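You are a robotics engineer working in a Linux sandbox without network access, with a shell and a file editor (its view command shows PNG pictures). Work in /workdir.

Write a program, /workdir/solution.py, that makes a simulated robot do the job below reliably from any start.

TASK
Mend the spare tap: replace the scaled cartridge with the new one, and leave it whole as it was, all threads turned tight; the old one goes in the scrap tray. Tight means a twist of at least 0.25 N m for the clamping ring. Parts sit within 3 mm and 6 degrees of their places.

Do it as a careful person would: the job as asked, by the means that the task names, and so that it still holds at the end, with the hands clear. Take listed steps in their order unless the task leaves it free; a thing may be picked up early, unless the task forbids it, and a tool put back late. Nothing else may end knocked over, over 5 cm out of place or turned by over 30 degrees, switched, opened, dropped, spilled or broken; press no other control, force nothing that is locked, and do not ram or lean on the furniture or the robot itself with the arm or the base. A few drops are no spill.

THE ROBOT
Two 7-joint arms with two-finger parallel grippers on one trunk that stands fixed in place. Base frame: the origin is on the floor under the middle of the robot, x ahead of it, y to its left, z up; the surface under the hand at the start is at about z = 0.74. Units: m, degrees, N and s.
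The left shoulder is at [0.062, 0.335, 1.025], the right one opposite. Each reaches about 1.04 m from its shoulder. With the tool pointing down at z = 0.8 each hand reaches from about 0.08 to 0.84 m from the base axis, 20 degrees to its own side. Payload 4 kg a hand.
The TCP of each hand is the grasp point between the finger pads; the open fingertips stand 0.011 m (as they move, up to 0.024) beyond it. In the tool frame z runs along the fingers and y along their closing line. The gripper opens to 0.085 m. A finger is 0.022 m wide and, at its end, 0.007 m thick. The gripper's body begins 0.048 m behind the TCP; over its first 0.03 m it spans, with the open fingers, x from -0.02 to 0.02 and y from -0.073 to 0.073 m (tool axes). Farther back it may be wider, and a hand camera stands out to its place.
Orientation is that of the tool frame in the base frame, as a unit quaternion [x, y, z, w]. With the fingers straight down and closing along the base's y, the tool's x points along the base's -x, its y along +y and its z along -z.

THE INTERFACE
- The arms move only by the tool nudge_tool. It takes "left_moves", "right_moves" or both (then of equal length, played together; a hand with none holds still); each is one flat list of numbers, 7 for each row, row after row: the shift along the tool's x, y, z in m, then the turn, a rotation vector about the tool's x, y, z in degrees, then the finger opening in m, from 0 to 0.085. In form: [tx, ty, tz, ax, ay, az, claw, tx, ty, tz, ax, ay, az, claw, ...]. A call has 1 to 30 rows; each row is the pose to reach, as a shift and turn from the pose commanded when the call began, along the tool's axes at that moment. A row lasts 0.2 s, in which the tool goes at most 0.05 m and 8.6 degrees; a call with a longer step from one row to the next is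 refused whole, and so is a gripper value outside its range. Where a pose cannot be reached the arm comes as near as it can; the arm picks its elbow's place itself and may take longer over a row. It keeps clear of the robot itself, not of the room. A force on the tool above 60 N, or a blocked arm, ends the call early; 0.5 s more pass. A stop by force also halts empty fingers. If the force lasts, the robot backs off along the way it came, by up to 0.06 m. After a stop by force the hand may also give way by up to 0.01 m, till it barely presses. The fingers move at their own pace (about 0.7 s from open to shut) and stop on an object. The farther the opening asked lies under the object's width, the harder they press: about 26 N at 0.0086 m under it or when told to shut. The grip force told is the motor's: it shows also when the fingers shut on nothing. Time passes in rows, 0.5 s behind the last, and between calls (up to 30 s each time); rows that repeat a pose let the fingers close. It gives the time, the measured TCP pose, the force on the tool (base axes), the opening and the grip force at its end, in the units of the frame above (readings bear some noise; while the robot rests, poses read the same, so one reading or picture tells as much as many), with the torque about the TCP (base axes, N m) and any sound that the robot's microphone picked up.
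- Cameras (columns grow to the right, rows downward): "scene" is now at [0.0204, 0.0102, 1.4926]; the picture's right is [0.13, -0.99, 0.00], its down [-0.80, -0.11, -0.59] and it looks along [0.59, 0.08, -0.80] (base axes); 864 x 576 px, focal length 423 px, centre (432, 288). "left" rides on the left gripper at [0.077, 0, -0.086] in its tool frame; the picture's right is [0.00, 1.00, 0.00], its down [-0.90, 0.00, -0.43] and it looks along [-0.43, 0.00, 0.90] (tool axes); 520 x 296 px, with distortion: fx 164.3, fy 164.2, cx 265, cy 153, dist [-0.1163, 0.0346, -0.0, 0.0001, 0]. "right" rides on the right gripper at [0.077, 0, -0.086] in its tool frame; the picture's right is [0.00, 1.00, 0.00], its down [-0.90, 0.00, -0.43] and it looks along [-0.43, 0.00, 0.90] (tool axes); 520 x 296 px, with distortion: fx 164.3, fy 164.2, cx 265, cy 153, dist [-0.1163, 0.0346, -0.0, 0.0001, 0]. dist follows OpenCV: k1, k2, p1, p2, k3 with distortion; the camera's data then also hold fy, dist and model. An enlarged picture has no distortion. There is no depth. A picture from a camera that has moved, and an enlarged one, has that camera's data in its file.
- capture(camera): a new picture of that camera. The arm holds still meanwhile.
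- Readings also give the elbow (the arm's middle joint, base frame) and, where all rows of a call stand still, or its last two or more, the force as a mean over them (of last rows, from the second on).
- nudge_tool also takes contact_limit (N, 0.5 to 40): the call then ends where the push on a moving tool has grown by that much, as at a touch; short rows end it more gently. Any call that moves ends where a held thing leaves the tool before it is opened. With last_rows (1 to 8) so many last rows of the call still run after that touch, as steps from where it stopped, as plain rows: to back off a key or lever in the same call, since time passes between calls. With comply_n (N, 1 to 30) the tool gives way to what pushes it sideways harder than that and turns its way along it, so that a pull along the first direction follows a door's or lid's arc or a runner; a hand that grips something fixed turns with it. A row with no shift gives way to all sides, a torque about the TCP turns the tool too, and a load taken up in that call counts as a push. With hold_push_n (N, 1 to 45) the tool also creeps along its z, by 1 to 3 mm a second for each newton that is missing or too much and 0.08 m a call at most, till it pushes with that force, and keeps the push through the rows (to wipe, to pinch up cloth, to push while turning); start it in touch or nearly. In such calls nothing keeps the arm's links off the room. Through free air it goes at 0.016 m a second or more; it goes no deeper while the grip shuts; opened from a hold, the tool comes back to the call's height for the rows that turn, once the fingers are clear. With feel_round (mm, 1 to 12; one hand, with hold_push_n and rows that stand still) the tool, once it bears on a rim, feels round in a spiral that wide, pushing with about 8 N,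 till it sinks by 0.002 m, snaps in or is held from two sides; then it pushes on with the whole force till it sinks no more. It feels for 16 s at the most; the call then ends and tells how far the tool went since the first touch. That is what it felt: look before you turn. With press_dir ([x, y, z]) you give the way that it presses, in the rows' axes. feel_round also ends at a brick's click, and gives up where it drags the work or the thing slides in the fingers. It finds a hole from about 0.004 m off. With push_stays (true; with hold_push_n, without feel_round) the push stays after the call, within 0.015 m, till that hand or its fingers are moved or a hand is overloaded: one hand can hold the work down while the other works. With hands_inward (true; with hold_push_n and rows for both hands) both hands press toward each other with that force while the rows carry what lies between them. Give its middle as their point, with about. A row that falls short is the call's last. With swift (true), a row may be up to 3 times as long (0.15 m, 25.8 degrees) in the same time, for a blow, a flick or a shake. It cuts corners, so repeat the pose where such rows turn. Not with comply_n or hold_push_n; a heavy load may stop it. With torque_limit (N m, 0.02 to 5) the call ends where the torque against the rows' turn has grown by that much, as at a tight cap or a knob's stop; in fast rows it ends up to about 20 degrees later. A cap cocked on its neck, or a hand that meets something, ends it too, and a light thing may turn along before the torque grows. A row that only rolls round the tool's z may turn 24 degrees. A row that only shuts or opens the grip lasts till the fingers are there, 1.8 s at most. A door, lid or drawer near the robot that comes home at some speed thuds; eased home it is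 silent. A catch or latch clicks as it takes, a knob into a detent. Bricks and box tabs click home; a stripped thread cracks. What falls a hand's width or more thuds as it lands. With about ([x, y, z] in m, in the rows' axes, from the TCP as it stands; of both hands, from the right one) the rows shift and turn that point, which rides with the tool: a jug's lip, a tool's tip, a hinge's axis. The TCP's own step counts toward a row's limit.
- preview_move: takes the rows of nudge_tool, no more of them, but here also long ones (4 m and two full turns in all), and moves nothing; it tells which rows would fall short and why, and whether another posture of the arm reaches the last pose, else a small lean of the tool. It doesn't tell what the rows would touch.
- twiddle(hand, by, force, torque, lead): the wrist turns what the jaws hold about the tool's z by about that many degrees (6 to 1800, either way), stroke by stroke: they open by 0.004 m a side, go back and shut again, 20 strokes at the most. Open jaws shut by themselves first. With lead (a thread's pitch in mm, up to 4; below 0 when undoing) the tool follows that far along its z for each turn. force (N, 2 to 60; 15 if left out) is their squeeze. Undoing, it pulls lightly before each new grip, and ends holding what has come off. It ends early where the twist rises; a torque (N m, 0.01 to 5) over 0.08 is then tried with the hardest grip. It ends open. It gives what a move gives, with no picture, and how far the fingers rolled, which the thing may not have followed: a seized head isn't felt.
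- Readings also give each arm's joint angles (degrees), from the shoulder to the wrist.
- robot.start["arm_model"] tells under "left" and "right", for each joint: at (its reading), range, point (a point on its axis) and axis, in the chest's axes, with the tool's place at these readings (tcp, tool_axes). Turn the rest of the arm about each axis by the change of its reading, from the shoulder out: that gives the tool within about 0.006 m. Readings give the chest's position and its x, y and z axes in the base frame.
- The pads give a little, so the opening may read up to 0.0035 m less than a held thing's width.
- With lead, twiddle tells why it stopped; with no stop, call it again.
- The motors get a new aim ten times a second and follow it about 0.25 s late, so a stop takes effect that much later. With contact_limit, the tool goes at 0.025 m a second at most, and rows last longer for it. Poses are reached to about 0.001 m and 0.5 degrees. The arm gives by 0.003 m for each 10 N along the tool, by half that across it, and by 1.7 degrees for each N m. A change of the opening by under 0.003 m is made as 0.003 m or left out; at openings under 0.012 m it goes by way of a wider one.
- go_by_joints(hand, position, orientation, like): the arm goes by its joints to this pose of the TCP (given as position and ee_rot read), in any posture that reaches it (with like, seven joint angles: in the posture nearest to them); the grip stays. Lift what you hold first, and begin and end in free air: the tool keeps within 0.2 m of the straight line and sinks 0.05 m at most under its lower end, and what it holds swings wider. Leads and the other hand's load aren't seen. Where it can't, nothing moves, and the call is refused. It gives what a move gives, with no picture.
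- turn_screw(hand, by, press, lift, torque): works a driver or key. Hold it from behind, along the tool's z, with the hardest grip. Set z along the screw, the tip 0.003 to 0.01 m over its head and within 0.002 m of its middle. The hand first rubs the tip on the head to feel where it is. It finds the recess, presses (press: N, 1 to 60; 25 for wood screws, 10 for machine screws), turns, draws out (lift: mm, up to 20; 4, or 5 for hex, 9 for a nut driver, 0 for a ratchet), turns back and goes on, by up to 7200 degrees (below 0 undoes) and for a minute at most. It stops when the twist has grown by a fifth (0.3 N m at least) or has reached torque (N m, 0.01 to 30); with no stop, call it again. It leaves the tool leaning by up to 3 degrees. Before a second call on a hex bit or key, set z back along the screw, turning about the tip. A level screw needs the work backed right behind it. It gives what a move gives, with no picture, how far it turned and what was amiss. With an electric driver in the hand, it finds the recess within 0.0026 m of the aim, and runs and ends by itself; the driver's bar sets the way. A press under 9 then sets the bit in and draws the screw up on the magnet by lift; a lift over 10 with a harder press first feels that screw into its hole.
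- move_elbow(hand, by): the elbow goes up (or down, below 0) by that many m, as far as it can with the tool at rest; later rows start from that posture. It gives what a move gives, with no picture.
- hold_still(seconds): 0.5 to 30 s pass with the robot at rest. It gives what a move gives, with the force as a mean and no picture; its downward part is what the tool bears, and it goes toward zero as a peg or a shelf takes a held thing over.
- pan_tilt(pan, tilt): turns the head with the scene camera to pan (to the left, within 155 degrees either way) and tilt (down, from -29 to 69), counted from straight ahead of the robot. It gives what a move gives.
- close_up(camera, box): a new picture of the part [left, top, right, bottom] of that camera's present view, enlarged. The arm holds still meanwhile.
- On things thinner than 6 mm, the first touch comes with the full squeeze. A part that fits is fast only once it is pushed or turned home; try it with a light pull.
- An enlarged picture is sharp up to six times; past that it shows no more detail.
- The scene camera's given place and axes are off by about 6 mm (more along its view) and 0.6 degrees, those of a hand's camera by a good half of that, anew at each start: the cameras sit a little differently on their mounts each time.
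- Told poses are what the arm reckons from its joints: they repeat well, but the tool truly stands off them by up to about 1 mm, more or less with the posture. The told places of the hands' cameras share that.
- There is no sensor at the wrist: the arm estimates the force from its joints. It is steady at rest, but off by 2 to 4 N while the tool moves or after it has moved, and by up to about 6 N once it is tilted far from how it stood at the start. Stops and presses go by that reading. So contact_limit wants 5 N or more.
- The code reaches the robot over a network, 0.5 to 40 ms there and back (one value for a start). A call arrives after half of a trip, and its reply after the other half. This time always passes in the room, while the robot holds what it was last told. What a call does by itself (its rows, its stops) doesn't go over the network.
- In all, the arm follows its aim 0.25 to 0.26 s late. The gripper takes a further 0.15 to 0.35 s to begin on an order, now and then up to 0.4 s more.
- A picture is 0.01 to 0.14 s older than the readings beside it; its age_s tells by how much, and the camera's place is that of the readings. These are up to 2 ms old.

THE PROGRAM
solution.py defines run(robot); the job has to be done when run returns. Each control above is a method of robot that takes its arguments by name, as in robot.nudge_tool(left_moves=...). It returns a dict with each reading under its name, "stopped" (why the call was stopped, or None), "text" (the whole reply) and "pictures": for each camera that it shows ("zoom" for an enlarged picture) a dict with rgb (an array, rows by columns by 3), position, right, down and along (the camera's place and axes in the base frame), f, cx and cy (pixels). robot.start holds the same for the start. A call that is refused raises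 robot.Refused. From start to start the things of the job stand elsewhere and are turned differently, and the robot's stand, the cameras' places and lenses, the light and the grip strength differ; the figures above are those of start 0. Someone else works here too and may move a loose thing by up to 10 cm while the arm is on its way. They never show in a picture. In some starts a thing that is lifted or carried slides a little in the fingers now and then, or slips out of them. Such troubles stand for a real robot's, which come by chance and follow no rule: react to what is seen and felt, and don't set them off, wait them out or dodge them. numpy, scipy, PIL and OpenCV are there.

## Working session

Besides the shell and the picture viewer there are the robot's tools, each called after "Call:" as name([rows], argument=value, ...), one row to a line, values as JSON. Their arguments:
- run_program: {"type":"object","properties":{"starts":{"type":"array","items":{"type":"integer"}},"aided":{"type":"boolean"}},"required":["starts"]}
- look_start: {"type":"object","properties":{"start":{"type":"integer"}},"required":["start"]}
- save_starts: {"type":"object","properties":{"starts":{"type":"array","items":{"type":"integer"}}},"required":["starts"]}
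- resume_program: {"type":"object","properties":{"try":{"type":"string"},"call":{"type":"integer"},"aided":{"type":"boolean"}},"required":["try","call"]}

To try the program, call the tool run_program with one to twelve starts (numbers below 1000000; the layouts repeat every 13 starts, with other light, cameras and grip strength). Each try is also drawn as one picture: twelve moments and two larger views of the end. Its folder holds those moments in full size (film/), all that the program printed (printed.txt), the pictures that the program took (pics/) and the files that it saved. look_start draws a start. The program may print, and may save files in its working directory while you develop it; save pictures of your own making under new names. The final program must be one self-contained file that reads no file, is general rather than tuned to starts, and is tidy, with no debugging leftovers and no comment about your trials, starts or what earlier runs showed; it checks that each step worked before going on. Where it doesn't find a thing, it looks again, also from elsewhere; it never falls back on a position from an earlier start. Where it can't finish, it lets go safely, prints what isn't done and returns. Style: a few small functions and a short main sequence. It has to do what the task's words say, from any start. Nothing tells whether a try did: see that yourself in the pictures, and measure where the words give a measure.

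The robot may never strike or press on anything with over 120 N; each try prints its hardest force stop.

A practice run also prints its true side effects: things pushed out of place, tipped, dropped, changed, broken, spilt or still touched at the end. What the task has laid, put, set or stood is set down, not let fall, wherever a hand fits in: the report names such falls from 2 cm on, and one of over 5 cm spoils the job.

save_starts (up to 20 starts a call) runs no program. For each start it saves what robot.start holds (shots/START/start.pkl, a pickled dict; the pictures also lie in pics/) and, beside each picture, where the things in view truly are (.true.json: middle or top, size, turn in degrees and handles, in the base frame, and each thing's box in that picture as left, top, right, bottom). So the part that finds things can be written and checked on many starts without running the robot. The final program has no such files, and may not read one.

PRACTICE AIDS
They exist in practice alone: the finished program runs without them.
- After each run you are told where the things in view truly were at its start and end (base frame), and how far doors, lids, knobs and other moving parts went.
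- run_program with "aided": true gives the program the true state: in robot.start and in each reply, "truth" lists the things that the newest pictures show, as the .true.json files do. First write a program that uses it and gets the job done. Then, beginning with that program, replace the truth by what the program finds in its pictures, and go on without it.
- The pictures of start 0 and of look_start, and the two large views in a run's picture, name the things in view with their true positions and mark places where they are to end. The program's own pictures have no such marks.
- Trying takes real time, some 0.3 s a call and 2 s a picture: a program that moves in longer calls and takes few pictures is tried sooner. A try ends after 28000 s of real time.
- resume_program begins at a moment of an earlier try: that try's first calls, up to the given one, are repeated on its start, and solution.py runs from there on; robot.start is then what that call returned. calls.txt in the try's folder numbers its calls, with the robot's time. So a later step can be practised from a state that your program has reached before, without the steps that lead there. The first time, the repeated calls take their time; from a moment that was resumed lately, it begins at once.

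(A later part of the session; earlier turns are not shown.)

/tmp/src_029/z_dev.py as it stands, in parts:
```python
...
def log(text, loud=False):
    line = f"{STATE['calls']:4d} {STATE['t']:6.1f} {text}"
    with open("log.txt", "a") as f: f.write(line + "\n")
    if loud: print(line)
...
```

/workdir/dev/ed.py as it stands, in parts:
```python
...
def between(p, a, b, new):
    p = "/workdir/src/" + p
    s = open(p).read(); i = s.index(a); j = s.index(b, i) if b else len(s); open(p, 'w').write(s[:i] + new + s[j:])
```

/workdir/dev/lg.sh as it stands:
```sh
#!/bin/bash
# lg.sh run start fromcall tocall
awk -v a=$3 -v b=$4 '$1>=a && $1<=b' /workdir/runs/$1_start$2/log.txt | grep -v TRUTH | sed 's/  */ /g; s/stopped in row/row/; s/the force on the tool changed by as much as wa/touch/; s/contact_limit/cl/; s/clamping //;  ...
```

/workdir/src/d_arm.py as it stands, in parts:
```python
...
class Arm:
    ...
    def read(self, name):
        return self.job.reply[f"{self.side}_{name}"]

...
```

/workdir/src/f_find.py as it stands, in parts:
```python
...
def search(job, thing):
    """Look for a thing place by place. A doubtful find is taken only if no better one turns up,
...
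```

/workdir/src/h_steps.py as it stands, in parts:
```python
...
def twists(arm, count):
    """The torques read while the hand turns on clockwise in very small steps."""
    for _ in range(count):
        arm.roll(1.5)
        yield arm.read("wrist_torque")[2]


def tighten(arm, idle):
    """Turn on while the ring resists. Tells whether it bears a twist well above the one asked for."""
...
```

View /tmp/m.png

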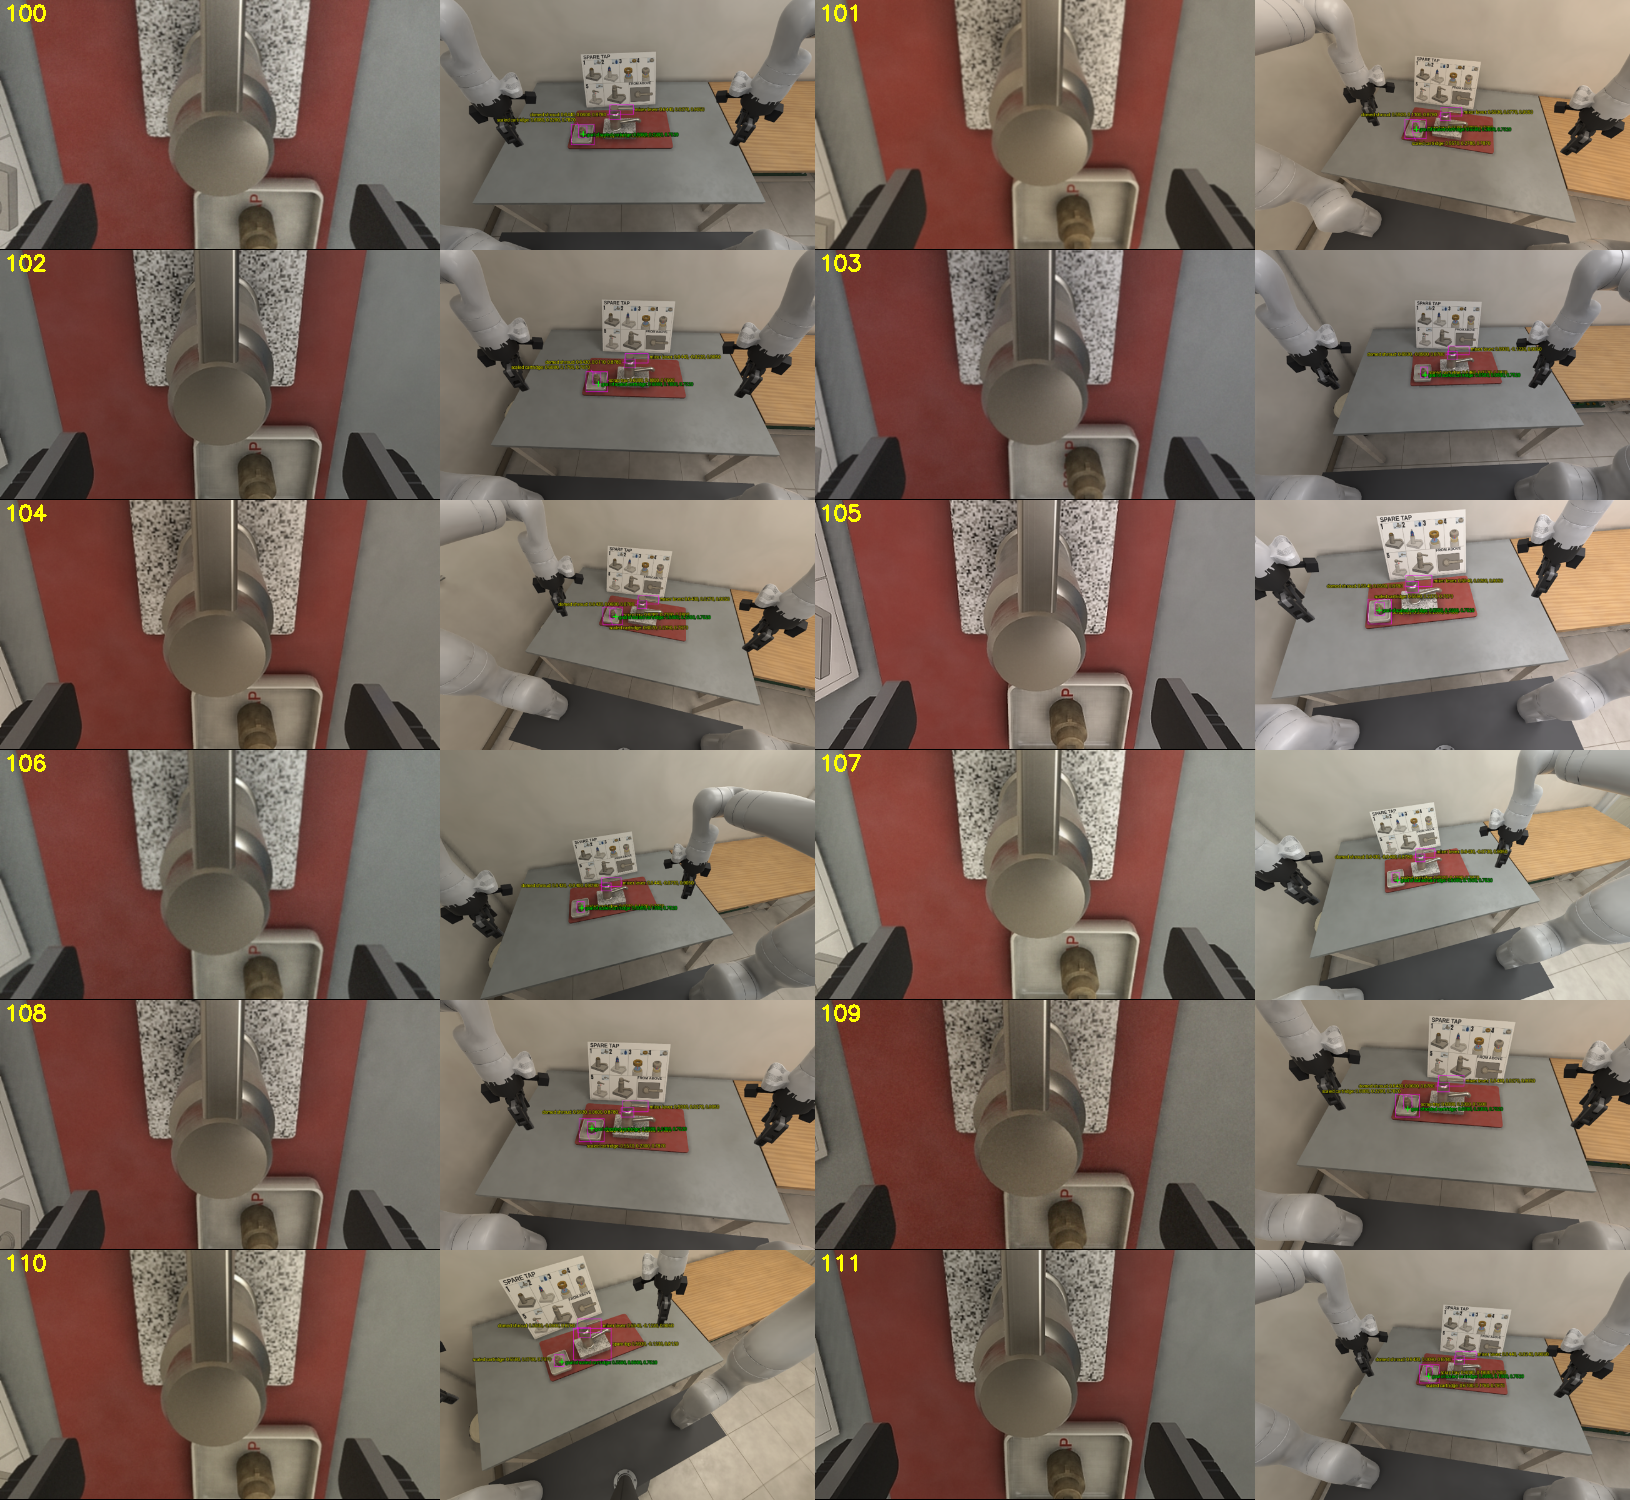

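```bash
cd /workdir; W=170 dev/lg.sh 027 55 206 213; sed -n 208,213p runs/027_start55/calls.txt; cat > solution.py <<'EOF'
import numpy as np
from scipy.spatial.transform import Rotation as R
def run(robot):
    side = min(("left", "right"), key=lambda s: robot.start[s + "_position"][2])
    def h(r):
        m = R.from_quat(r[side + "_ee_rot"]).as_matrix(); return np.degrees(np.arctan2(m[1, 0], m[0, 0]))
    out = []
    r = robot.start; h0 = h(r)
    for k in range(50):
        r = robot.nudge_tool(**{side + "_moves": [0, 0, 0, 0, 0, -1.0, 0.0]})
        out.append(f"{(h(r) - h0 + 180) % 360 - 180:.1f}:{r[side + '_wrist_torque'][2]:.2f}")
    print(side, r[side + "_width"], " ".join(out))
EOF
```

```text
 206 352.6 r p=[ 0.6431 -0.0399 0.8891] h=18.5 tilt=0.2 err= F=[0.0, -0.4, 1.1] Tz=0.42 w=0.0472 wr=17 q56=20,79 
 207 353.3 r p=[ 0.6431 -0.0399 0.8891] h=16.9 tilt=0.2 err= F=[-0.4, -0.9, 1.5] Tz=0.31 w=0.0472 wr=19 q56=20,79 
 208 354.1 r p=[ 0.6431 -0.0399 0.8891] h=15.5 tilt=0.2 err= F=[0.8, -1.5, 1.7] Tz=0.33 w=0.0472 wr=20 q56=20,79 
 209 354.8 r p=[ 0.6431 -0.0399 0.8891] h=14.5 tilt=0.3 err= F=[0.3, -1.5, 1.9] Tz=0.43 w=0.0472 wr=21 q56=20,79 
 210 355.5 r p=[ 0.6431 -0.0399 0.889 ] h=13.0 tilt=0.3 err= F=[0.8, -0.2, 1.4] Tz=0.57 w=0.0472 wr=22 q56=20,79 
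 211 356.7 r p=[ 0.6431 -0.0399 0.8891] h=11.9 tilt=0.3 err= F=[0.0, -0.3, 1.3] Tz=0.07 w=0.0676 wr=24 q56=19,79 
 212 357.6 r p=[ 0.643 -0.0405 0.9339] h=11.9 tilt=0.3 err=[ 0.1 -0.5 -0.2] F=[1.4, -0.5, -0.6] Tz=0.05 w=0.0676 wr=22 q56=18,85 
 212 357.6 tight True ring z 0.0002
 212 357.6 STEP press_on shroud real 425
 213 361.5 r p=[0.4599 0.029 0.8021] h=90.0 tilt=0.1 err=[-0.7 1. 0.1] F=[-0.1, 0.3, -0.3] Tz=0.16 w=0.0736 wr=-21 q56=36,55 
208 354.1 s nudge_tool
209 354.8 s nudge_tool
210 355.5 s nudge_tool
211 356.7 s nudge_tool
212 357.6 s nudge_tool
213 361.5 s nudge_tool
```

Call:
resume_program(try="027_start55", call=210)

```text
start 55: the program ran to its end; ended at 393 s after 50 calls; force stops 0; side effects: tap ring is still touched; picture: runs/030_start55/film.png
truly, at the start (base frame, m): new cartridge middle [0.542, -0.283, 0.783], turned 144.0 degrees; domed shroud middle [0.643, -0.04, 0.878], turned 0.0 degrees; mixer lever middle [0.643, -0.073, 0.905], turned 0.0 degrees; tap scrap top [0.608, 0.13, 0.752], turned -90.0 degrees
truly, at the end (base frame, m): new cartridge middle [0.643, -0.041, 0.875], turned 1.0 degrees; clamping ring middle [0.643, -0.04, 0.874], turned 61.0 degrees; domed shroud middle [0.46, 0.028, 0.753], turned 0.0 degrees; mixer lever middle [0.461, -0.095, 0.753], turned 0.0 degrees; scaled cartridge middle [0.602, 0.128, 0.787], turned 0.0 degrees; tap scrap top [0.608, 0.13, 0.752], turned -90.0 degrees; spare tap middle [0.643, -0.074, 0.812], turned 0.0 degrees; red work board middle [0.663, -0.065, 0.744], turned -90.0 degrees; scrap tray middle [0.608, 0.13, 0.76], turned -90.0 degrees; spare tap leaflet middle [0.938, 0.001, 0.873], turned -86.0 degrees
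right 0.0472 -0.1:0.01 0.2:-0.26 1.0:-0.34 2.1:-0.51 3.2:-0.21 4.4:-0.04 5.2:-0.33 6.6:-0.25 7.6:-0.06 8.5:-0.16 9.5:-0.18 10.6:0.04 11.5:0.05 12.7:-0.03 13.9:0.00 14.9:0.10 15.9:-0.04 16.9:0.09 17.6:-0.09 18.7:0.13 19.7:0.03 20.6:0.02 21.6:-0.13 22.7:-0.12 23.6:-0.11 25.1:0.01 25.7:0.00 26.8:0.00 27.9:0.03 28.7:0.00 29.7:-0.05 30.7:-0.12 31.8:0.09 32.7:0.08 33.8:0.14 34.6:0.12 36.0:0.16 36.6:0.10 37.6:0.02 38.6:-0.01 39.7:-0.04 40.9:-0.18 41.8:-0.14 42.6:-0.14 43.6:-0.12 44.7:-0.11 45.6:-0.06 46.9:-0.01 48.0:-0.09 48.7:-0.07
```

```bash
cd /workdir; sed -i 's/0, 0, 0, 0, 0, -1.0, 0.0/0, 0, 0, 0, 0, 1.5, 0.0/; s/range(50)/range(36)/' solution.py; sed -i 's/out.append(f"{(h(r) - h0 + 180) % 360 - 180:.1f}:/out.append(("CRACK" if "heard" in r["text"] else "") + f"{1.5 * (k + 1) + (h(r) - h0 + 180) % 360 - 180:.1f}:/' solution.py; cat solution.py; W=170 dev/lg.sh 027 57 230 234; python3 - <<'EOF'
import glob,re
for f in sorted(glob.glob('/workdir/runs/028_start*/log.txt')):
    L=open(f).read().split('\n'); i=[k for k,l in enumerate(L) if 'tight True' in l][0]
    idle=[l.split()[3:] for l in L if ' idle ' in l]
    j=max(k for k in range(i) if ' turned ' in L[k]); H=[float(re.search(r' h=(\S+)',l)[1]) for l in L[j-1:i] if 'Tz=' in l]
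    print(f[14:25],L[i].split()[0],'idle',idle,[re.search(r'Tz=(\S+)',l)[1] for l in L[j-1:i] if 'Tz=' in l],'spring %.1f'%(H[-3]-H[-2]))
EOF
```

```text
import numpy as np
from scipy.spatial.transform import Rotation as R
def run(robot):
    side = min(("left", "right"), key=lambda s: robot.start[s + "_position"][2])
    def h(r):
        m = R.from_quat(r[side + "_ee_rot"]).as_matrix(); return np.degrees(np.arctan2(m[1, 0], m[0, 0]))
    out = []
    r = robot.start; h0 = h(r)
    for k in range(36):
        r = robot.nudge_tool(**{side + "_moves": [0, 0, 0, 0, 0, 1.5, 0.0]})
        out.append(("CRACK" if "heard" in r["text"] else "") + f"{1.5 * (k + 1) + (h(r) - h0 + 180) % 360 - 180:.1f}:{r[side + '_wrist_torque'][2]:.2f}")
    print(side, r[side + "_width"], " ".join(out))
 230 417.2 l p=[0.6424 0.0595 0.8897] h=-51.7 tilt=0.3 err= F=[1.5, 0.6, 0.4] Tz=0.65 w=0.0472 wr=29 q56=-4,75 
 231 417.9 l p=[0.6424 0.0595 0.8897] h=-52.9 tilt=0.3 err= F=[0.8, -0.2, 0.6] Tz=0.43 w=0.0472 wr=30 q56=-3,75 
 232 418.6 l p=[0.6424 0.0595 0.8897] h=-54.3 tilt=0.3 err= F=[-1.1, -0.4, 1.0] Tz=0.75 w=0.0472 wr=31 q56=-3,75 
 233 419.7 l p=[0.6425 0.0595 0.8898] h=-55.3 tilt=0.3 err= F=[1.1, -0.2, -0.1] Tz=0.06 w=0.0677 wr=32 q56=-3,75 
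 234 420.6 l p=[0.6423 0.0599 0.9346] h=-55.3 tilt=0.3 err=[-0.1 0.2 -0.2] F=[0.0, 0.8, -0.8] Tz=-0.05 w=0.0677 wr=32 q56=-3,82 
 234 420.6 tight True ring z 0.0001
 234 420.6 STEP press_on shroud real 484
028_start64 230 idle [['0.17', 'grip', '30.8']] ['-0.31', '0.5', '0.72', '0.86', '0.18', '0.35'] spring 1.4
028_start65 216 idle [['-0.07', 'grip', '32.7']] ['-0.19', '-0.1', '0.04', '0.15', '0.12', '0.06', '0.18', '0.35', '0.33', '-0.05', '-0.18'] spring 0.5
028_start66 290 idle [['0.29', 'grip', '25.3']] ['0.01', '0.47', '0.54', '0.56', '0.68', '0.7', '0.17', '0.03'] spring 0.5
028_start67 194 idle [['0.02', 'grip', '31.4']] ['-0.21', '0.18', '0.27', '0.23', '0.38', '0.32', '0.35', '0.33', '0.28', '0.28', '0.13', '0.12', '0.15', '0.43', '0.59', '0.12', '-0.14'] spring 1.2
028_start68 192 idle [['0.08', 'grip', '34.0']] ['-0.19', '0.51', '0.52', '0.48', '0.44', '0.09', '0.03'] spring 0.6
028_start69 247 idle [['-0.01', 'grip', '41.7']] ['-0.45', '0.1', '0.47', '0.19', '0.58', '0.05', '-0.04'] spring 1.1
028_start70 215 idle [['-0.09', 'grip', '30.8']] ['-0.11', '-0.17', '0.21', '0.05', '0.17', '0.15', '0.6', '-0.18', '-0.18'] spring 1.6
028_start71 200 idle [['0.12', 'grip', '25.2']] ['-0.09', '0.65', '0.74', '0.74', '0.56', '0.06', '0.06'] spring 0.9
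028_start72 194 idle [['0.02', 'grip', '31.7']] ['-0.25', '0.13', '0.55', '0.53', '0.39', '-0.1', '0.02'] spring 1.1
028_start73 214 idle [['-0.12', 'grip', '43.5']] ['-0.07', '0.32', '0.28', '0.32', '0.49', '-0.02', '-0.11'] spring 1.0
028_start74 191 idle [['0.01', 'grip', '29.3']] ['-0.28', '0.46', '0.53', '0.56', '0.61', '-0.09', '0.02'] spring 1.0
028_start75 196 idle [['0.02', 'grip', '41.0']] ['-0.47', '0.27', '0.46', '0.61', '0.78', '0.06', '0.04'] spring 1.0
```

Call:
resume_program(try="027_start55", call=210)

```text
start 55: the program ran to its end; ended at 384 s after 36 calls; force stops 0; side effects: tap ring is still touched; picture: runs/031_start55/film.png
truly, at the start (base frame, m): new cartridge middle [0.542, -0.283, 0.783], turned 144.0 degrees; domed shroud middle [0.643, -0.04, 0.878], turned 0.0 degrees; mixer lever middle [0.643, -0.073, 0.905], turned 0.0 degrees; tap scrap top [0.608, 0.13, 0.752], turned -90.0 degrees
truly, at the end (base frame, m): new cartridge middle [0.643, -0.041, 0.875], turned 0.0 degrees; clamping ring middle [0.643, -0.04, 0.874], turned 9.0 degrees; domed shroud middle [0.46, 0.028, 0.753], turned 0.0 degrees; mixer lever middle [0.461, -0.095, 0.753], turned 0.0 degrees; scaled cartridge middle [0.603, 0.128, 0.787], turned 0.0 degrees; tap scrap top [0.608, 0.13, 0.752], turned -90.0 degrees; spare tap middle [0.643, -0.074, 0.812], turned 0.0 degrees; red work board middle [0.663, -0.065, 0.744], turned -90.0 degrees; scrap tray middle [0.608, 0.13, 0.76], turned -90.0 degrees; spare tap leaflet middle [0.938, 0.001, 0.873], turned -86.0 degrees
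right 0.0476 -0.1:0.68 -0.1:0.89 -0.3:0.71 -0.3:0.70 -0.3:0.48 -0.5:0.47 -0.4:0.43 -0.5:0.43 -0.4:0.41 -0.7:0.18 -0.5:0.34 -0.5:0.40 -0.9:0.37 -0.8:0.30 -0.8:0.22 -0.4:0.39 -0.4:0.58 0.2:0.70 0.0:0.55 0.0:0.67 -0.0:0.40 -0.6:0.14 -0.6:0.35 -0.5:0.42 -0.4:0.41 -0.5:0.35 -0.7:0.34 -0.5:0.28 -0.8:0.28 -0.9:0.16 -0.8:0.00 -0.4:0.48 -0.2:0.64 -0.0:0.72 -0.1:0.69 -0.1:0.71
```

Call:
resume_program(try="027_start57", call=232)

```text
start 57: the program ran to its end; ended at 445 s after 36 calls; force stops 0; side effects: tap ring is still touched; picture: runs/032_start57/film.png
truly, at the start (base frame, m): new cartridge middle [0.556, -0.203, 0.783], turned -40.0 degrees; domed shroud middle [0.643, 0.06, 0.878], turned 0.0 degrees; mixer lever middle [0.643, 0.027, 0.905], turned 0.0 degrees; tap scrap top [0.608, 0.23, 0.752], turned -90.0 degrees; scrap tray middle [0.608, 0.23, 0.76], turned -90.0 degrees
truly, at the end (base frame, m): new cartridge middle [0.643, 0.058, 0.875], turned 2.0 degrees; clamping ring middle [0.643, 0.06, 0.874], turned -37.0 degrees; domed shroud middle [0.462, 0.218, 0.753], turned 0.0 degrees; mixer lever middle [0.462, 0.095, 0.753], turned 0.0 degrees; scaled cartridge middle [0.607, 0.228, 0.787], turned 0.0 degrees; tap scrap top [0.608, 0.23, 0.752], turned -90.0 degrees; spare tap middle [0.643, 0.026, 0.812], turned 0.0 degrees; red work board middle [0.663, 0.035, 0.744], turned -90.0 degrees; scrap tray middle [0.608, 0.23, 0.76], turned -90.0 degrees; spare tap leaflet middle [0.925, -0.048, 0.873], turned -92.0 degrees
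left 0.0475 -0.0:0.88 0.1:0.92 0.4:0.94 0.4:0.87 0.6:0.96 0.1:0.79 0.2:0.75 0.2:0.68 0.1:0.55 -0.1:0.41 -0.1:0.40 -0.2:0.36 -0.3:0.23 -0.8:0.13 -0.9:0.12 -0.6:0.25 -0.4:0.41 0.2:0.57 0.5:0.76 0.4:0.82 0.7:1.00 0.3:0.79 0.1:0.68 0.1:0.62 -0.5:0.32 -0.1:0.46 -0.2:0.49 -0.4:0.40 -0.6:0.40 -1.0:0.25 -0.7:0.19 -0.6:0.32 -0.2:0.42 0.3:0.50 0.5:0.70 0.1:0.73
```

```bash
cd /workdir; ls; cd dev && python3 build.py final; cmp /workdir/solution.py /tmp/final_029.py; wc -l /workdir/solution.py; cat /workdir/src/h_steps.py
```

```text
dev
pics
runs
shots
solution.py
src
start0
1524 lines
1524 /workdir/solution.py
# ------------------------------------------------------------------ the steps

PITCH, THREAD = 0.0015, 1110  # the ring's thread: its rise for a turn, and its length in degrees
STROKE = 155  # how far the wrist rolls either way


def take_off(job, part):
    """Pull a part off the tap and stand it on the table."""
    arm = job.arm
    if not arm.part:
        locate(job)
        if not job.on_axis(part):
            return
        pick(job, part, *lay_ready(job, part))
    if part in job.fitted:
        del job.fitted[part]
        arm.move(up(0.02) @ arm.pose, 0.006)
    park(job, arm)


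def stroke_start(job, wrist):
    """Open the fingers, roll back to that wrist angle and take the ring again, on the tap's axis."""
    arm, ring = job.arm, job.ring
    arm.grip(ring.width + 0.014)
    arm.roll(wrist - arm.wrist)
    confirm(job, look_at(job, arm, job.tap), job.tap)
    goal = arm.over(ring.pose[:3, 3] + (0, 0, fingertips(ring.width) + 0.002), heading_of(arm.pose))
    for _ in range(3):
        if norm(arm.pose[:3, 3] - goal[:3, 3]) > 0.0007:
            arm.move(goal)
    arm.grip(0)
    if abs(arm.read("width") - ring.width) > 0.003:
        raise Mishap("the fingers missed the ring")


def turn_ring(job, angle, **options):
    """Roll the hand with the ring. Gives how far it went and whether something stopped it."""
    arm, ring = job.arm, job.ring
    start = heading_of(arm.pose)
    stopped = arm.roll(angle, **options)
    turned = (start - heading_of(arm.pose) + 15 * np.sign(angle)) % (360 * np.sign(angle)) - 15 * np.sign(angle)
    height = np.clip(job.fitted[ring][2, 3] - turned / 360 * PITCH, ring.seat, ring.seat + THREAD / 360 * PITCH)
    job.fitted[ring] = up(height)
    log(f"turned {turned:.0f} stopped {stopped} ring z {height - ring.seat:.4f}")  #dev
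    return turned, stopped


def unscrew(job, ring):
    """Undo the ring till it lifts freely; it stays in the hand."""
    arm, undone = job.arm, 0
    if ring not in job.fitted:
        return
    pick(job, ring, *lay_ready(job, ring))
    arm.part = None
    while undone < 2.5 * THREAD:
        arm.move(up(0.0015) @ arm.pose)
        undone -= turn_ring(job, -STROKE - arm.wrist)[0]
        if undone > THREAD + 20:
            arm.part, arm.hold = ring, inv(arm.pose) @ job.tap.pose @ job.fitted.pop(ring)
            if not arm.feel(up(0.008) @ arm.pose):
                return
            note_fitted(job, ring, THREAD / 360 * PITCH)
        stroke_start(job, STROKE)
    raise Stuck("the clamping ring does not come off")


def tray_spot(job):
    """An arm that reaches into the tray, and the spot nearest to the tray's middle that it reaches."""
    spots = apply(job.tray.pose, np.array(sorted(grid(*[np.linspace(-0.024, 0.024, 9)] * 2), key=norm)) + (0, 0, 0.004))
    for arm, spot in itertools.product([job.arm, *job.arms], spots):
        if norm(arm.stretch(spot + (0, 0, 0.115))) < 0.728:
            return arm, spot
    raise Stuck("the scrap tray is out of reach")


def scrap(job, part):
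    """Set the old cartridge down in the tray."""
    locate(job)
    arm, spot = tray_spot(job)
    if arm is not job.arm:
        take_off(job, part)
    if not arm.part:
        if job.in_tray(part) and not best_grip(job, job.arms, part, any_grips(part)):
            return
        pick(job, part, *lay_ready(job, part, taker=arm))
    job.fitted.pop(part, None)
    travel(job, arm, pose(spot + (0, 0, 0.04), heading_of(part.pose)) @ inv(arm.hold))
    confirm(job, look_at(job, arm, job.tray), job.tray, 0.024)
    other, spot = tray_spot(job)
    if other is not arm:
        raise Mishap("the tray is out of this hand's reach")
    set_down(job, arm, pose(spot, heading_of(part.pose)))
    confirm(job, look_at(job, arm, part), part)
    if not job.in_tray(part):
        raise Mishap(f"the {part.name} is not in the tray")


def sight(job, arm):
    """With a part over the tap, measure how it sits in the hand and where the tap is."""
    part, picture = arm.part, look_at(job, arm, job.tap)
    pads = arm.pose @ up(0.012)
    guesses = [changed(part.pose, np.array([0, 0, z, 0, tilt, 0]), pads) for z in (0, 4, 8) for tilt in (0, 10, -10)]
    match, m = judge(job, [picture], part, guesses, 0.003, IN_HAND, frame=pads)
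    log_hold(arm, m)  #dev
    if match > SEEN:
        part.pose, arm.hold = m, inv(arm.pose) @ m
    confirm(job, picture, job.tap)
    return match > SEEN


def put_on(job, part, proud):
    """Lower a part onto the tap till it rests, at most so far above its seat; it stays in the hand."""
    arm, tap = job.arm, job.tap

    def hand(height):
        heading = heading_of(part.pose if part is job.ring else tap.pose)
        return pose(apply(tap.pose, np.array([0, 0, part.seat + height])), heading) @ inv(arm.hold)

    def too_high():
        log(f"put_on {part.name} high {arm.pose[2, 3] - hand(0)[2, 3]:.4f} off {arm.pose[:2, 3] - hand(0)[:2, 3]}")  #dev
        return arm.pose[2, 3] - hand(0)[2, 3] > proud

    locate(job)
    if not arm.part:
        pick(job, part, *lay_ready(job, part, None if part is job.ring else tap.pose))
    travel(job, arm, hand(part.entry + 0.014))
    if not sight(job, arm) or tilt_of(arm.hold @ FLIP) > 6:
        park(job, arm)
        part.lost = True
        raise Mishap(f"the {part.name} sat askew in the hand")
    arm.line_up(hand(part.entry + 0.003))
    arm.feel(hand(-0.003))
    if too_high():
        arm.stay(2, hold_push_n=10, feel_round=3)
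    if too_high():
        park(job, arm)
        part.lost = True
        raise Mishap(f"the {part.name} did not go on")


def note_fitted(job, part, height=0.0):
    job.fitted[part] = up(part.seat + height)
    job.note(job.tap, job.tap.pose)


def insert(job, part):
    put_on(job, part, 0.004)
    job.arm.let_go()
    note_fitted(job, part)


def press_on(job, part, opening):
    """Put a push-fit part on, and press on its top with the fingertips till it snaps home."""
    arm, job.snapped = job.arm, False
    put_on(job, part, 0.006)
    arm.let_go()
    top = apply(job.tap.pose, np.array([0, 0, part.seat + part.skin[:, 2].max() + fingertips(opening)]))
    hand = arm.over(top, heading_of(arm.pose))
    arm.grip(opening)
    arm.move(up(0.012) @ hand)
    arm.feel(up(-0.003) @ hand)
    for force in (33, 45):
        log(f"press {part.name} high {arm.pose[2, 3] - hand[2, 3]:.4f} snapped {job.snapped}")  #dev
        arm.stay(6, hold_push_n=force)
        if job.snapped:
            break
    arm.move(up(0.049) @ arm.pose, 0.05)
    if not job.snapped:
        raise Mishap(f"the {part.name} did not snap home")
    note_fitted(job, part)


def twists(arm, count):
    """The torques read while the hand turns on clockwise in very small steps."""
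    for _ in range(count):
        arm.roll(1.5)
        yield arm.read("wrist_torque")[2]


def tighten(arm, idle):
    """Turn on while the ring resists. Tells whether it bears a twist well above the one asked for."""
    felt = []
    for twist in twists(arm, 20):
        felt.append(twist - idle)
        if felt[-1] > 0.62 or len(felt) > 3 and not 0.1 < np.mean(felt[-3:]) < 0.35:
            break
    return felt[-1] > 0.62 or np.mean(felt[-3:]) >= 0.35


def turn_till_tight(job, ring):
    """Screw the ring down, slowly for the last part. Tells whether it got tight."""
    arm, idle = job.arm, None
    for _ in range(2 * THREAD // 270):
        stroke_start(job, -STROKE)
        arm.move(up(-0.0025) @ arm.pose)
        if idle is None:
            idle = np.mean(list(twists(arm, 4)))
            log(f"idle {idle:.2f} grip {arm.read('gripper_force')}")  #dev
        for _ in range(4):
            left, fast = STROKE - arm.wrist, (job.fitted[ring][2, 3] - ring.seat) / PITCH * 360 - 150
            if left < 25:
                break
            angle, step = (min(left, fast), 20) if fast > 25 else (left, 6)
            _, stopped = turn_ring(job, angle, step=step, torque_limit=0.3)
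            if stopped and tighten(arm, idle):
                return True
    return False


def screw_on(job, ring):
    if ring in job.fitted:
        pick(job, ring, *lay_ready(job, ring))
    else:
        put_on(job, ring, 0.0085)
        note_fitted(job, ring, THREAD / 360 * PITCH)
    tight = turn_till_tight(job, ring)
    job.arm.let_go()
    log(f"tight {tight} ring z {job.fitted[ring][2, 3] - ring.seat:.4f}")  #dev
    if not tight or job.fitted[ring][2, 3] > ring.seat + 0.001:
        unscrew(job, ring)
        take_off(job, ring)
        raise Mishap("the ring's thread did not take")
    note_fitted(job, ring)


def inspect(job):
    """See the tap whole, with the lever where it was."""
    arm, lever = job.arm, job.lever
    locate(job)
    arm.opening = WIDE
    travel(job, arm, arm.over(apply(job.tap.pose, np.array([0, 0, 0.21])), heading_of(job.tap.pose)))
    picture = look_at(job, arm, job.tap)
    confirm(job, picture, job.tap)
    seat = lever.pose
    confirm(job, picture, lever)
    log(f"lever off {lever.pose[:3, 3] - seat[:3, 3]} {angle_between(lever.pose, seat):.1f}")  #dev
    if norm(lever.pose[:3, 3] - seat[:3, 3]) > 0.003 or angle_between(lever.pose, seat) > 6:
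        raise Stuck("the lever does not sit as it did")


# ------------------------------------------------------------------ the job

def loosen(job):
    """Open a hand that is shut on something fixed."""
    if job.busy and not job.busy.part and not job.busy.opening:
        job.busy.let_go()


def attempt(job, step, *details):
    for _ in range(6):
        try:
            return step(job, *details)
        except (Mishap, job.robot.Refused) as mishap:
            print(f"Trying again: {mishap}.")
            log_mishap(job, mishap)  #dev
            loosen(job)
    raise Stuck("it went wrong too often")


def withdraw(job):
    """Set down what is still held, and take the hand away."""
    loosen(job)
    if job.busy and job.busy.part:
        park(job, job.busy)
    if job.busy:
        rest(job, job.busy)


def run(robot):
    robot = Spy(robot)  #dev
    job = Job(robot)
    if TORTURE: return torture(job)  #dev
    steps = {"find the things": (survey,),
             "measure the tap": (measure_tap,),
             "stand the new cartridge ready": (lay_ready, job.new),
             "pull off the lever": (take_off, job.lever),
             "pull off the shroud": (take_off, job.shroud),
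             "undo the clamping ring": (unscrew, job.ring),
             "lay the ring aside": (take_off, job.ring),
             "put the scaled cartridge in the tray": (scrap, job.old),
             "put in the new cartridge": (insert, job.new),
             "screw the ring tight": (screw_on, job.ring),
             "press on the shroud": (press_on, job.shroud, 0.03),
             "press on the lever": (press_on, job.lever, 0.0),
             "check the tap": (inspect,)}
    try:
        for name in list(steps):
            log_step(job, steps[name])  #dev
            attempt(job, *steps[name])
            del steps[name]
        print("The tap is mended.")
    except Stuck as reason:
        print(f"Stopped: {reason}. Not done: {'; '.join(steps)}.")
    try:
        attempt(job, withdraw)
    except Stuck as reason:
        print(f"The hand could not be cleared: {reason}.")
    log_end(job)  #dev
```

```bash
cd /workdir/dev && cat ed.py && cat cfg.sh && cat lg.sh && grep -n "def roll" -A22 ../src/d_arm.py && grep -n "def let_go" -A16 ../src/d_arm.py; ls ../runs | tail -5
```

```text
def sub(p, a, b):
    p = "/workdir/src/" + p
    s = open(p).read(); assert s.count(a) == 1, (p, a, s.count(a)); open(p, 'w').write(s.replace(a, b))
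def between(p, a, b, new):
    p = "/workdir/src/" + p
    s = open(p).read(); i = s.index(a); j = s.index(b, i) if b else len(s); open(p, 'w').write(s[:i] + new + s[j:])
#!/bin/bash
# cfg.sh DROP TILT SEED ONLY TORTURE
sed -i "s/^DROP = .*/DROP = $1/; s/^SEED, ONLY, TILT = .*/SEED, ONLY, TILT = ${3:-0}, \"$4\", ${2:-0}/; s/^TORTURE = .*/TORTURE = \"$5\"/" /workdir/src/z_dev.py; python3 /workdir/dev/build.py
#!/bin/bash
# lg.sh run start fromcall tocall
awk -v a=$3 -v b=$4 '$1>=a && $1<=b' /workdir/runs/$1_start$2/log.txt | grep -v TRUTH | sed 's/  */ /g; s/stopped in row/row/; s/the force on the tool changed by as much as wa/touch/; s/contact_limit/cl/; s/clamping //; s/ cartridge//' | cut -c1-${W:-200}
157:    def roll(self, angle, step=22, **options):
158-        """Turn about the tool's z alone; clockwise, seen from above, when pointing down."""
159-        count = 1 + int(abs(angle) / step)
160-        return self.follow([pose(heading=a) for a in np.linspace(0, angle, count + 1)], **options)
161-
162-    def stay(self, rows=1, **options):
163-        return self.follow([np.eye(4)] * (rows + 1), **options)
164-
165-    def grip(self, opening):
166-        self.opening, self.part = min(round(opening, 3), WIDE), None
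167-        self.stay()
168-
169-    def let_go(self):
170-        """Open the fingers and lift them clear."""
171-        self.grip(self.read("width") + 0.02)
172-        self.move(self.pose @ up(-0.045))
173-
174-    def look(self, points, margin=0.0):
175-        """An enlarged picture of these points and a level margin round them, once the arm has settled."""
176-        self.job.reply = self.job.robot.hold_still(seconds=0.5)
177-        self.check_hold()
178-        seen = apply(inv(self.pose @ self.mount), (points[:, None] + grid(*[(-margin, margin)] * 2)).reshape(-1, 3))
179-        rays = seen[:, :2] / np.maximum(seen[:, 2:], 0.03)
169:    def let_go(self):
170-        """Open the fingers and lift them clear."""
171-        self.grip(self.read("width") + 0.02)
172-        self.move(self.pose @ up(-0.045))
173-
174-    def look(self, points, margin=0.0):
175-        """An enlarged picture of these points and a level margin round them, once the arm has settled."""
176-        self.job.reply = self.job.robot.hold_still(seconds=0.5)
177-        self.check_hold()
178-        seen = apply(inv(self.pose @ self.mount), (points[:, None] + grid(*[(-margin, margin)] * 2)).reshape(-1, 3))
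179-        rays = seen[:, :2] / np.maximum(seen[:, 2:], 0.03)
180-        squares = (rays ** 2).sum(1, keepdims=True).clip(0, 2)
181-        bend = 1 + self.lens["dist"][0] * squares + self.lens["dist"][1] * squares ** 2
182-        at = rays * bend * self.lens["f"] + (self.lens["cx"], self.lens["cy"])
183-        picture = Picture(self.job.close_up(self.side, at, self.lens), self.mount_error)
184-        picture.hand = moved(self.pose, hand_shape(self.span)[0][:-2])
185-        picture.holder = self.pose, self.read('width')  #dev
029_start110
029_start111
030_start55
031_start55
032_start57
```

```bash
cd /workdir/runs; for d in 030* 031* 032*; do echo == $d; ls $d; head -c 1500 $d/printed.txt; done
```

```text
== 030_start55
calls.txt
film
film.png
printed.txt
solution.py
right 0.0472 -0.1:0.01 0.2:-0.26 1.0:-0.34 2.1:-0.51 3.2:-0.21 4.4:-0.04 5.2:-0.33 6.6:-0.25 7.6:-0.06 8.5:-0.16 9.5:-0.18 10.6:0.04 11.5:0.05 12.7:-0.03 13.9:0.00 14.9:0.10 15.9:-0.04 16.9:0.09 17.6:-0.09 18.7:0.13 19.7:0.03 20.6:0.02 21.6:-0.13 22.7:-0.12 23.6:-0.11 25.1:0.01 25.7:0.00 26.8:0.00 27.9:0.03 28.7:0.00 29.7:-0.05 30.7:-0.12 31.8:0.09 32.7:0.08 33.8:0.14 34.6:0.12 36.0:0.16 36.6:0.10 37.6:0.02 38.6:-0.01 39.7:-0.04 40.9:-0.18 41.8:-0.14 42.6:-0.14 43.6:-0.12 44.7:-0.11 45.6:-0.06 46.9:-0.01 48.0:-0.09 48.7:-0.07
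== 031_start55
calls.txt
film
film.png
printed.txt
solution.py
right 0.0476 -0.1:0.68 -0.1:0.89 -0.3:0.71 -0.3:0.70 -0.3:0.48 -0.5:0.47 -0.4:0.43 -0.5:0.43 -0.4:0.41 -0.7:0.18 -0.5:0.34 -0.5:0.40 -0.9:0.37 -0.8:0.30 -0.8:0.22 -0.4:0.39 -0.4:0.58 0.2:0.70 0.0:0.55 0.0:0.67 -0.0:0.40 -0.6:0.14 -0.6:0.35 -0.5:0.42 -0.4:0.41 -0.5:0.35 -0.7:0.34 -0.5:0.28 -0.8:0.28 -0.9:0.16 -0.8:0.00 -0.4:0.48 -0.2:0.64 -0.0:0.72 -0.1:0.69 -0.1:0.71
== 032_start57
calls.txt
film
film.png
printed.txt
solution.py
left 0.0475 -0.0:0.88 0.1:0.92 0.4:0.94 0.4:0.87 0.6:0.96 0.1:0.79 0.2:0.75 0.2:0.68 0.1:0.55 -0.1:0.41 -0.1:0.40 -0.2:0.36 -0.3:0.23 -0.8:0.13 -0.9:0.12 -0.6:0.25 -0.4:0.41 0.2:0.57 0.5:0.76 0.4:0.82 0.7:1.00 0.3:0.79 0.1:0.68 0.1:0.62 -0.5:0.32 -0.1:0.46 -0.2:0.49 -0.4:0.40 -0.6:0.40 -1.0:0.25 -0.7:0.19 -0.6:0.32 -0.2:0.42 0.3:0.50 0.5:0.70 0.1:0.73
```

```bash
cd /workdir/dev && python3 - <<'E'
from ed import *
between("h_steps.py", "def tighten(arm, idle):", "def turn_till_tight", '''def tighten(arm, idle):
    """Turn on while the ring resists, till the fingers slip on it. Tells whether it bore well over the twist asked."""
    felt = []
    for twist in twists(arm, 24):
        felt.append(twist - idle)
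        if len(felt) > 3 and np.mean(felt[-3:]) < 0.1:
            break
    log("felt " + " ".join(f"{t:.2f}" for t in felt))  #dev
    return np.convolve(felt, np.ones(3) / 3, "valid").max() > 0.4


''')
E
./cfg.sh 0 0 0 "" ""; grep -n "felt" ../solution.py
```

```text
1681 lines
1050:        raise Mishap("the tap's top was not felt")
1434:    felt = []
1436:        felt.append(twist - idle)
1437:        if len(felt) > 3 and np.mean(felt[-3:]) < 0.1:
1439:    log("felt " + " ".join(f"{t:.2f}" for t in felt))  #dev
1440:    return np.convolve(felt, np.ones(3) / 3, "valid").max() > 0.4
```

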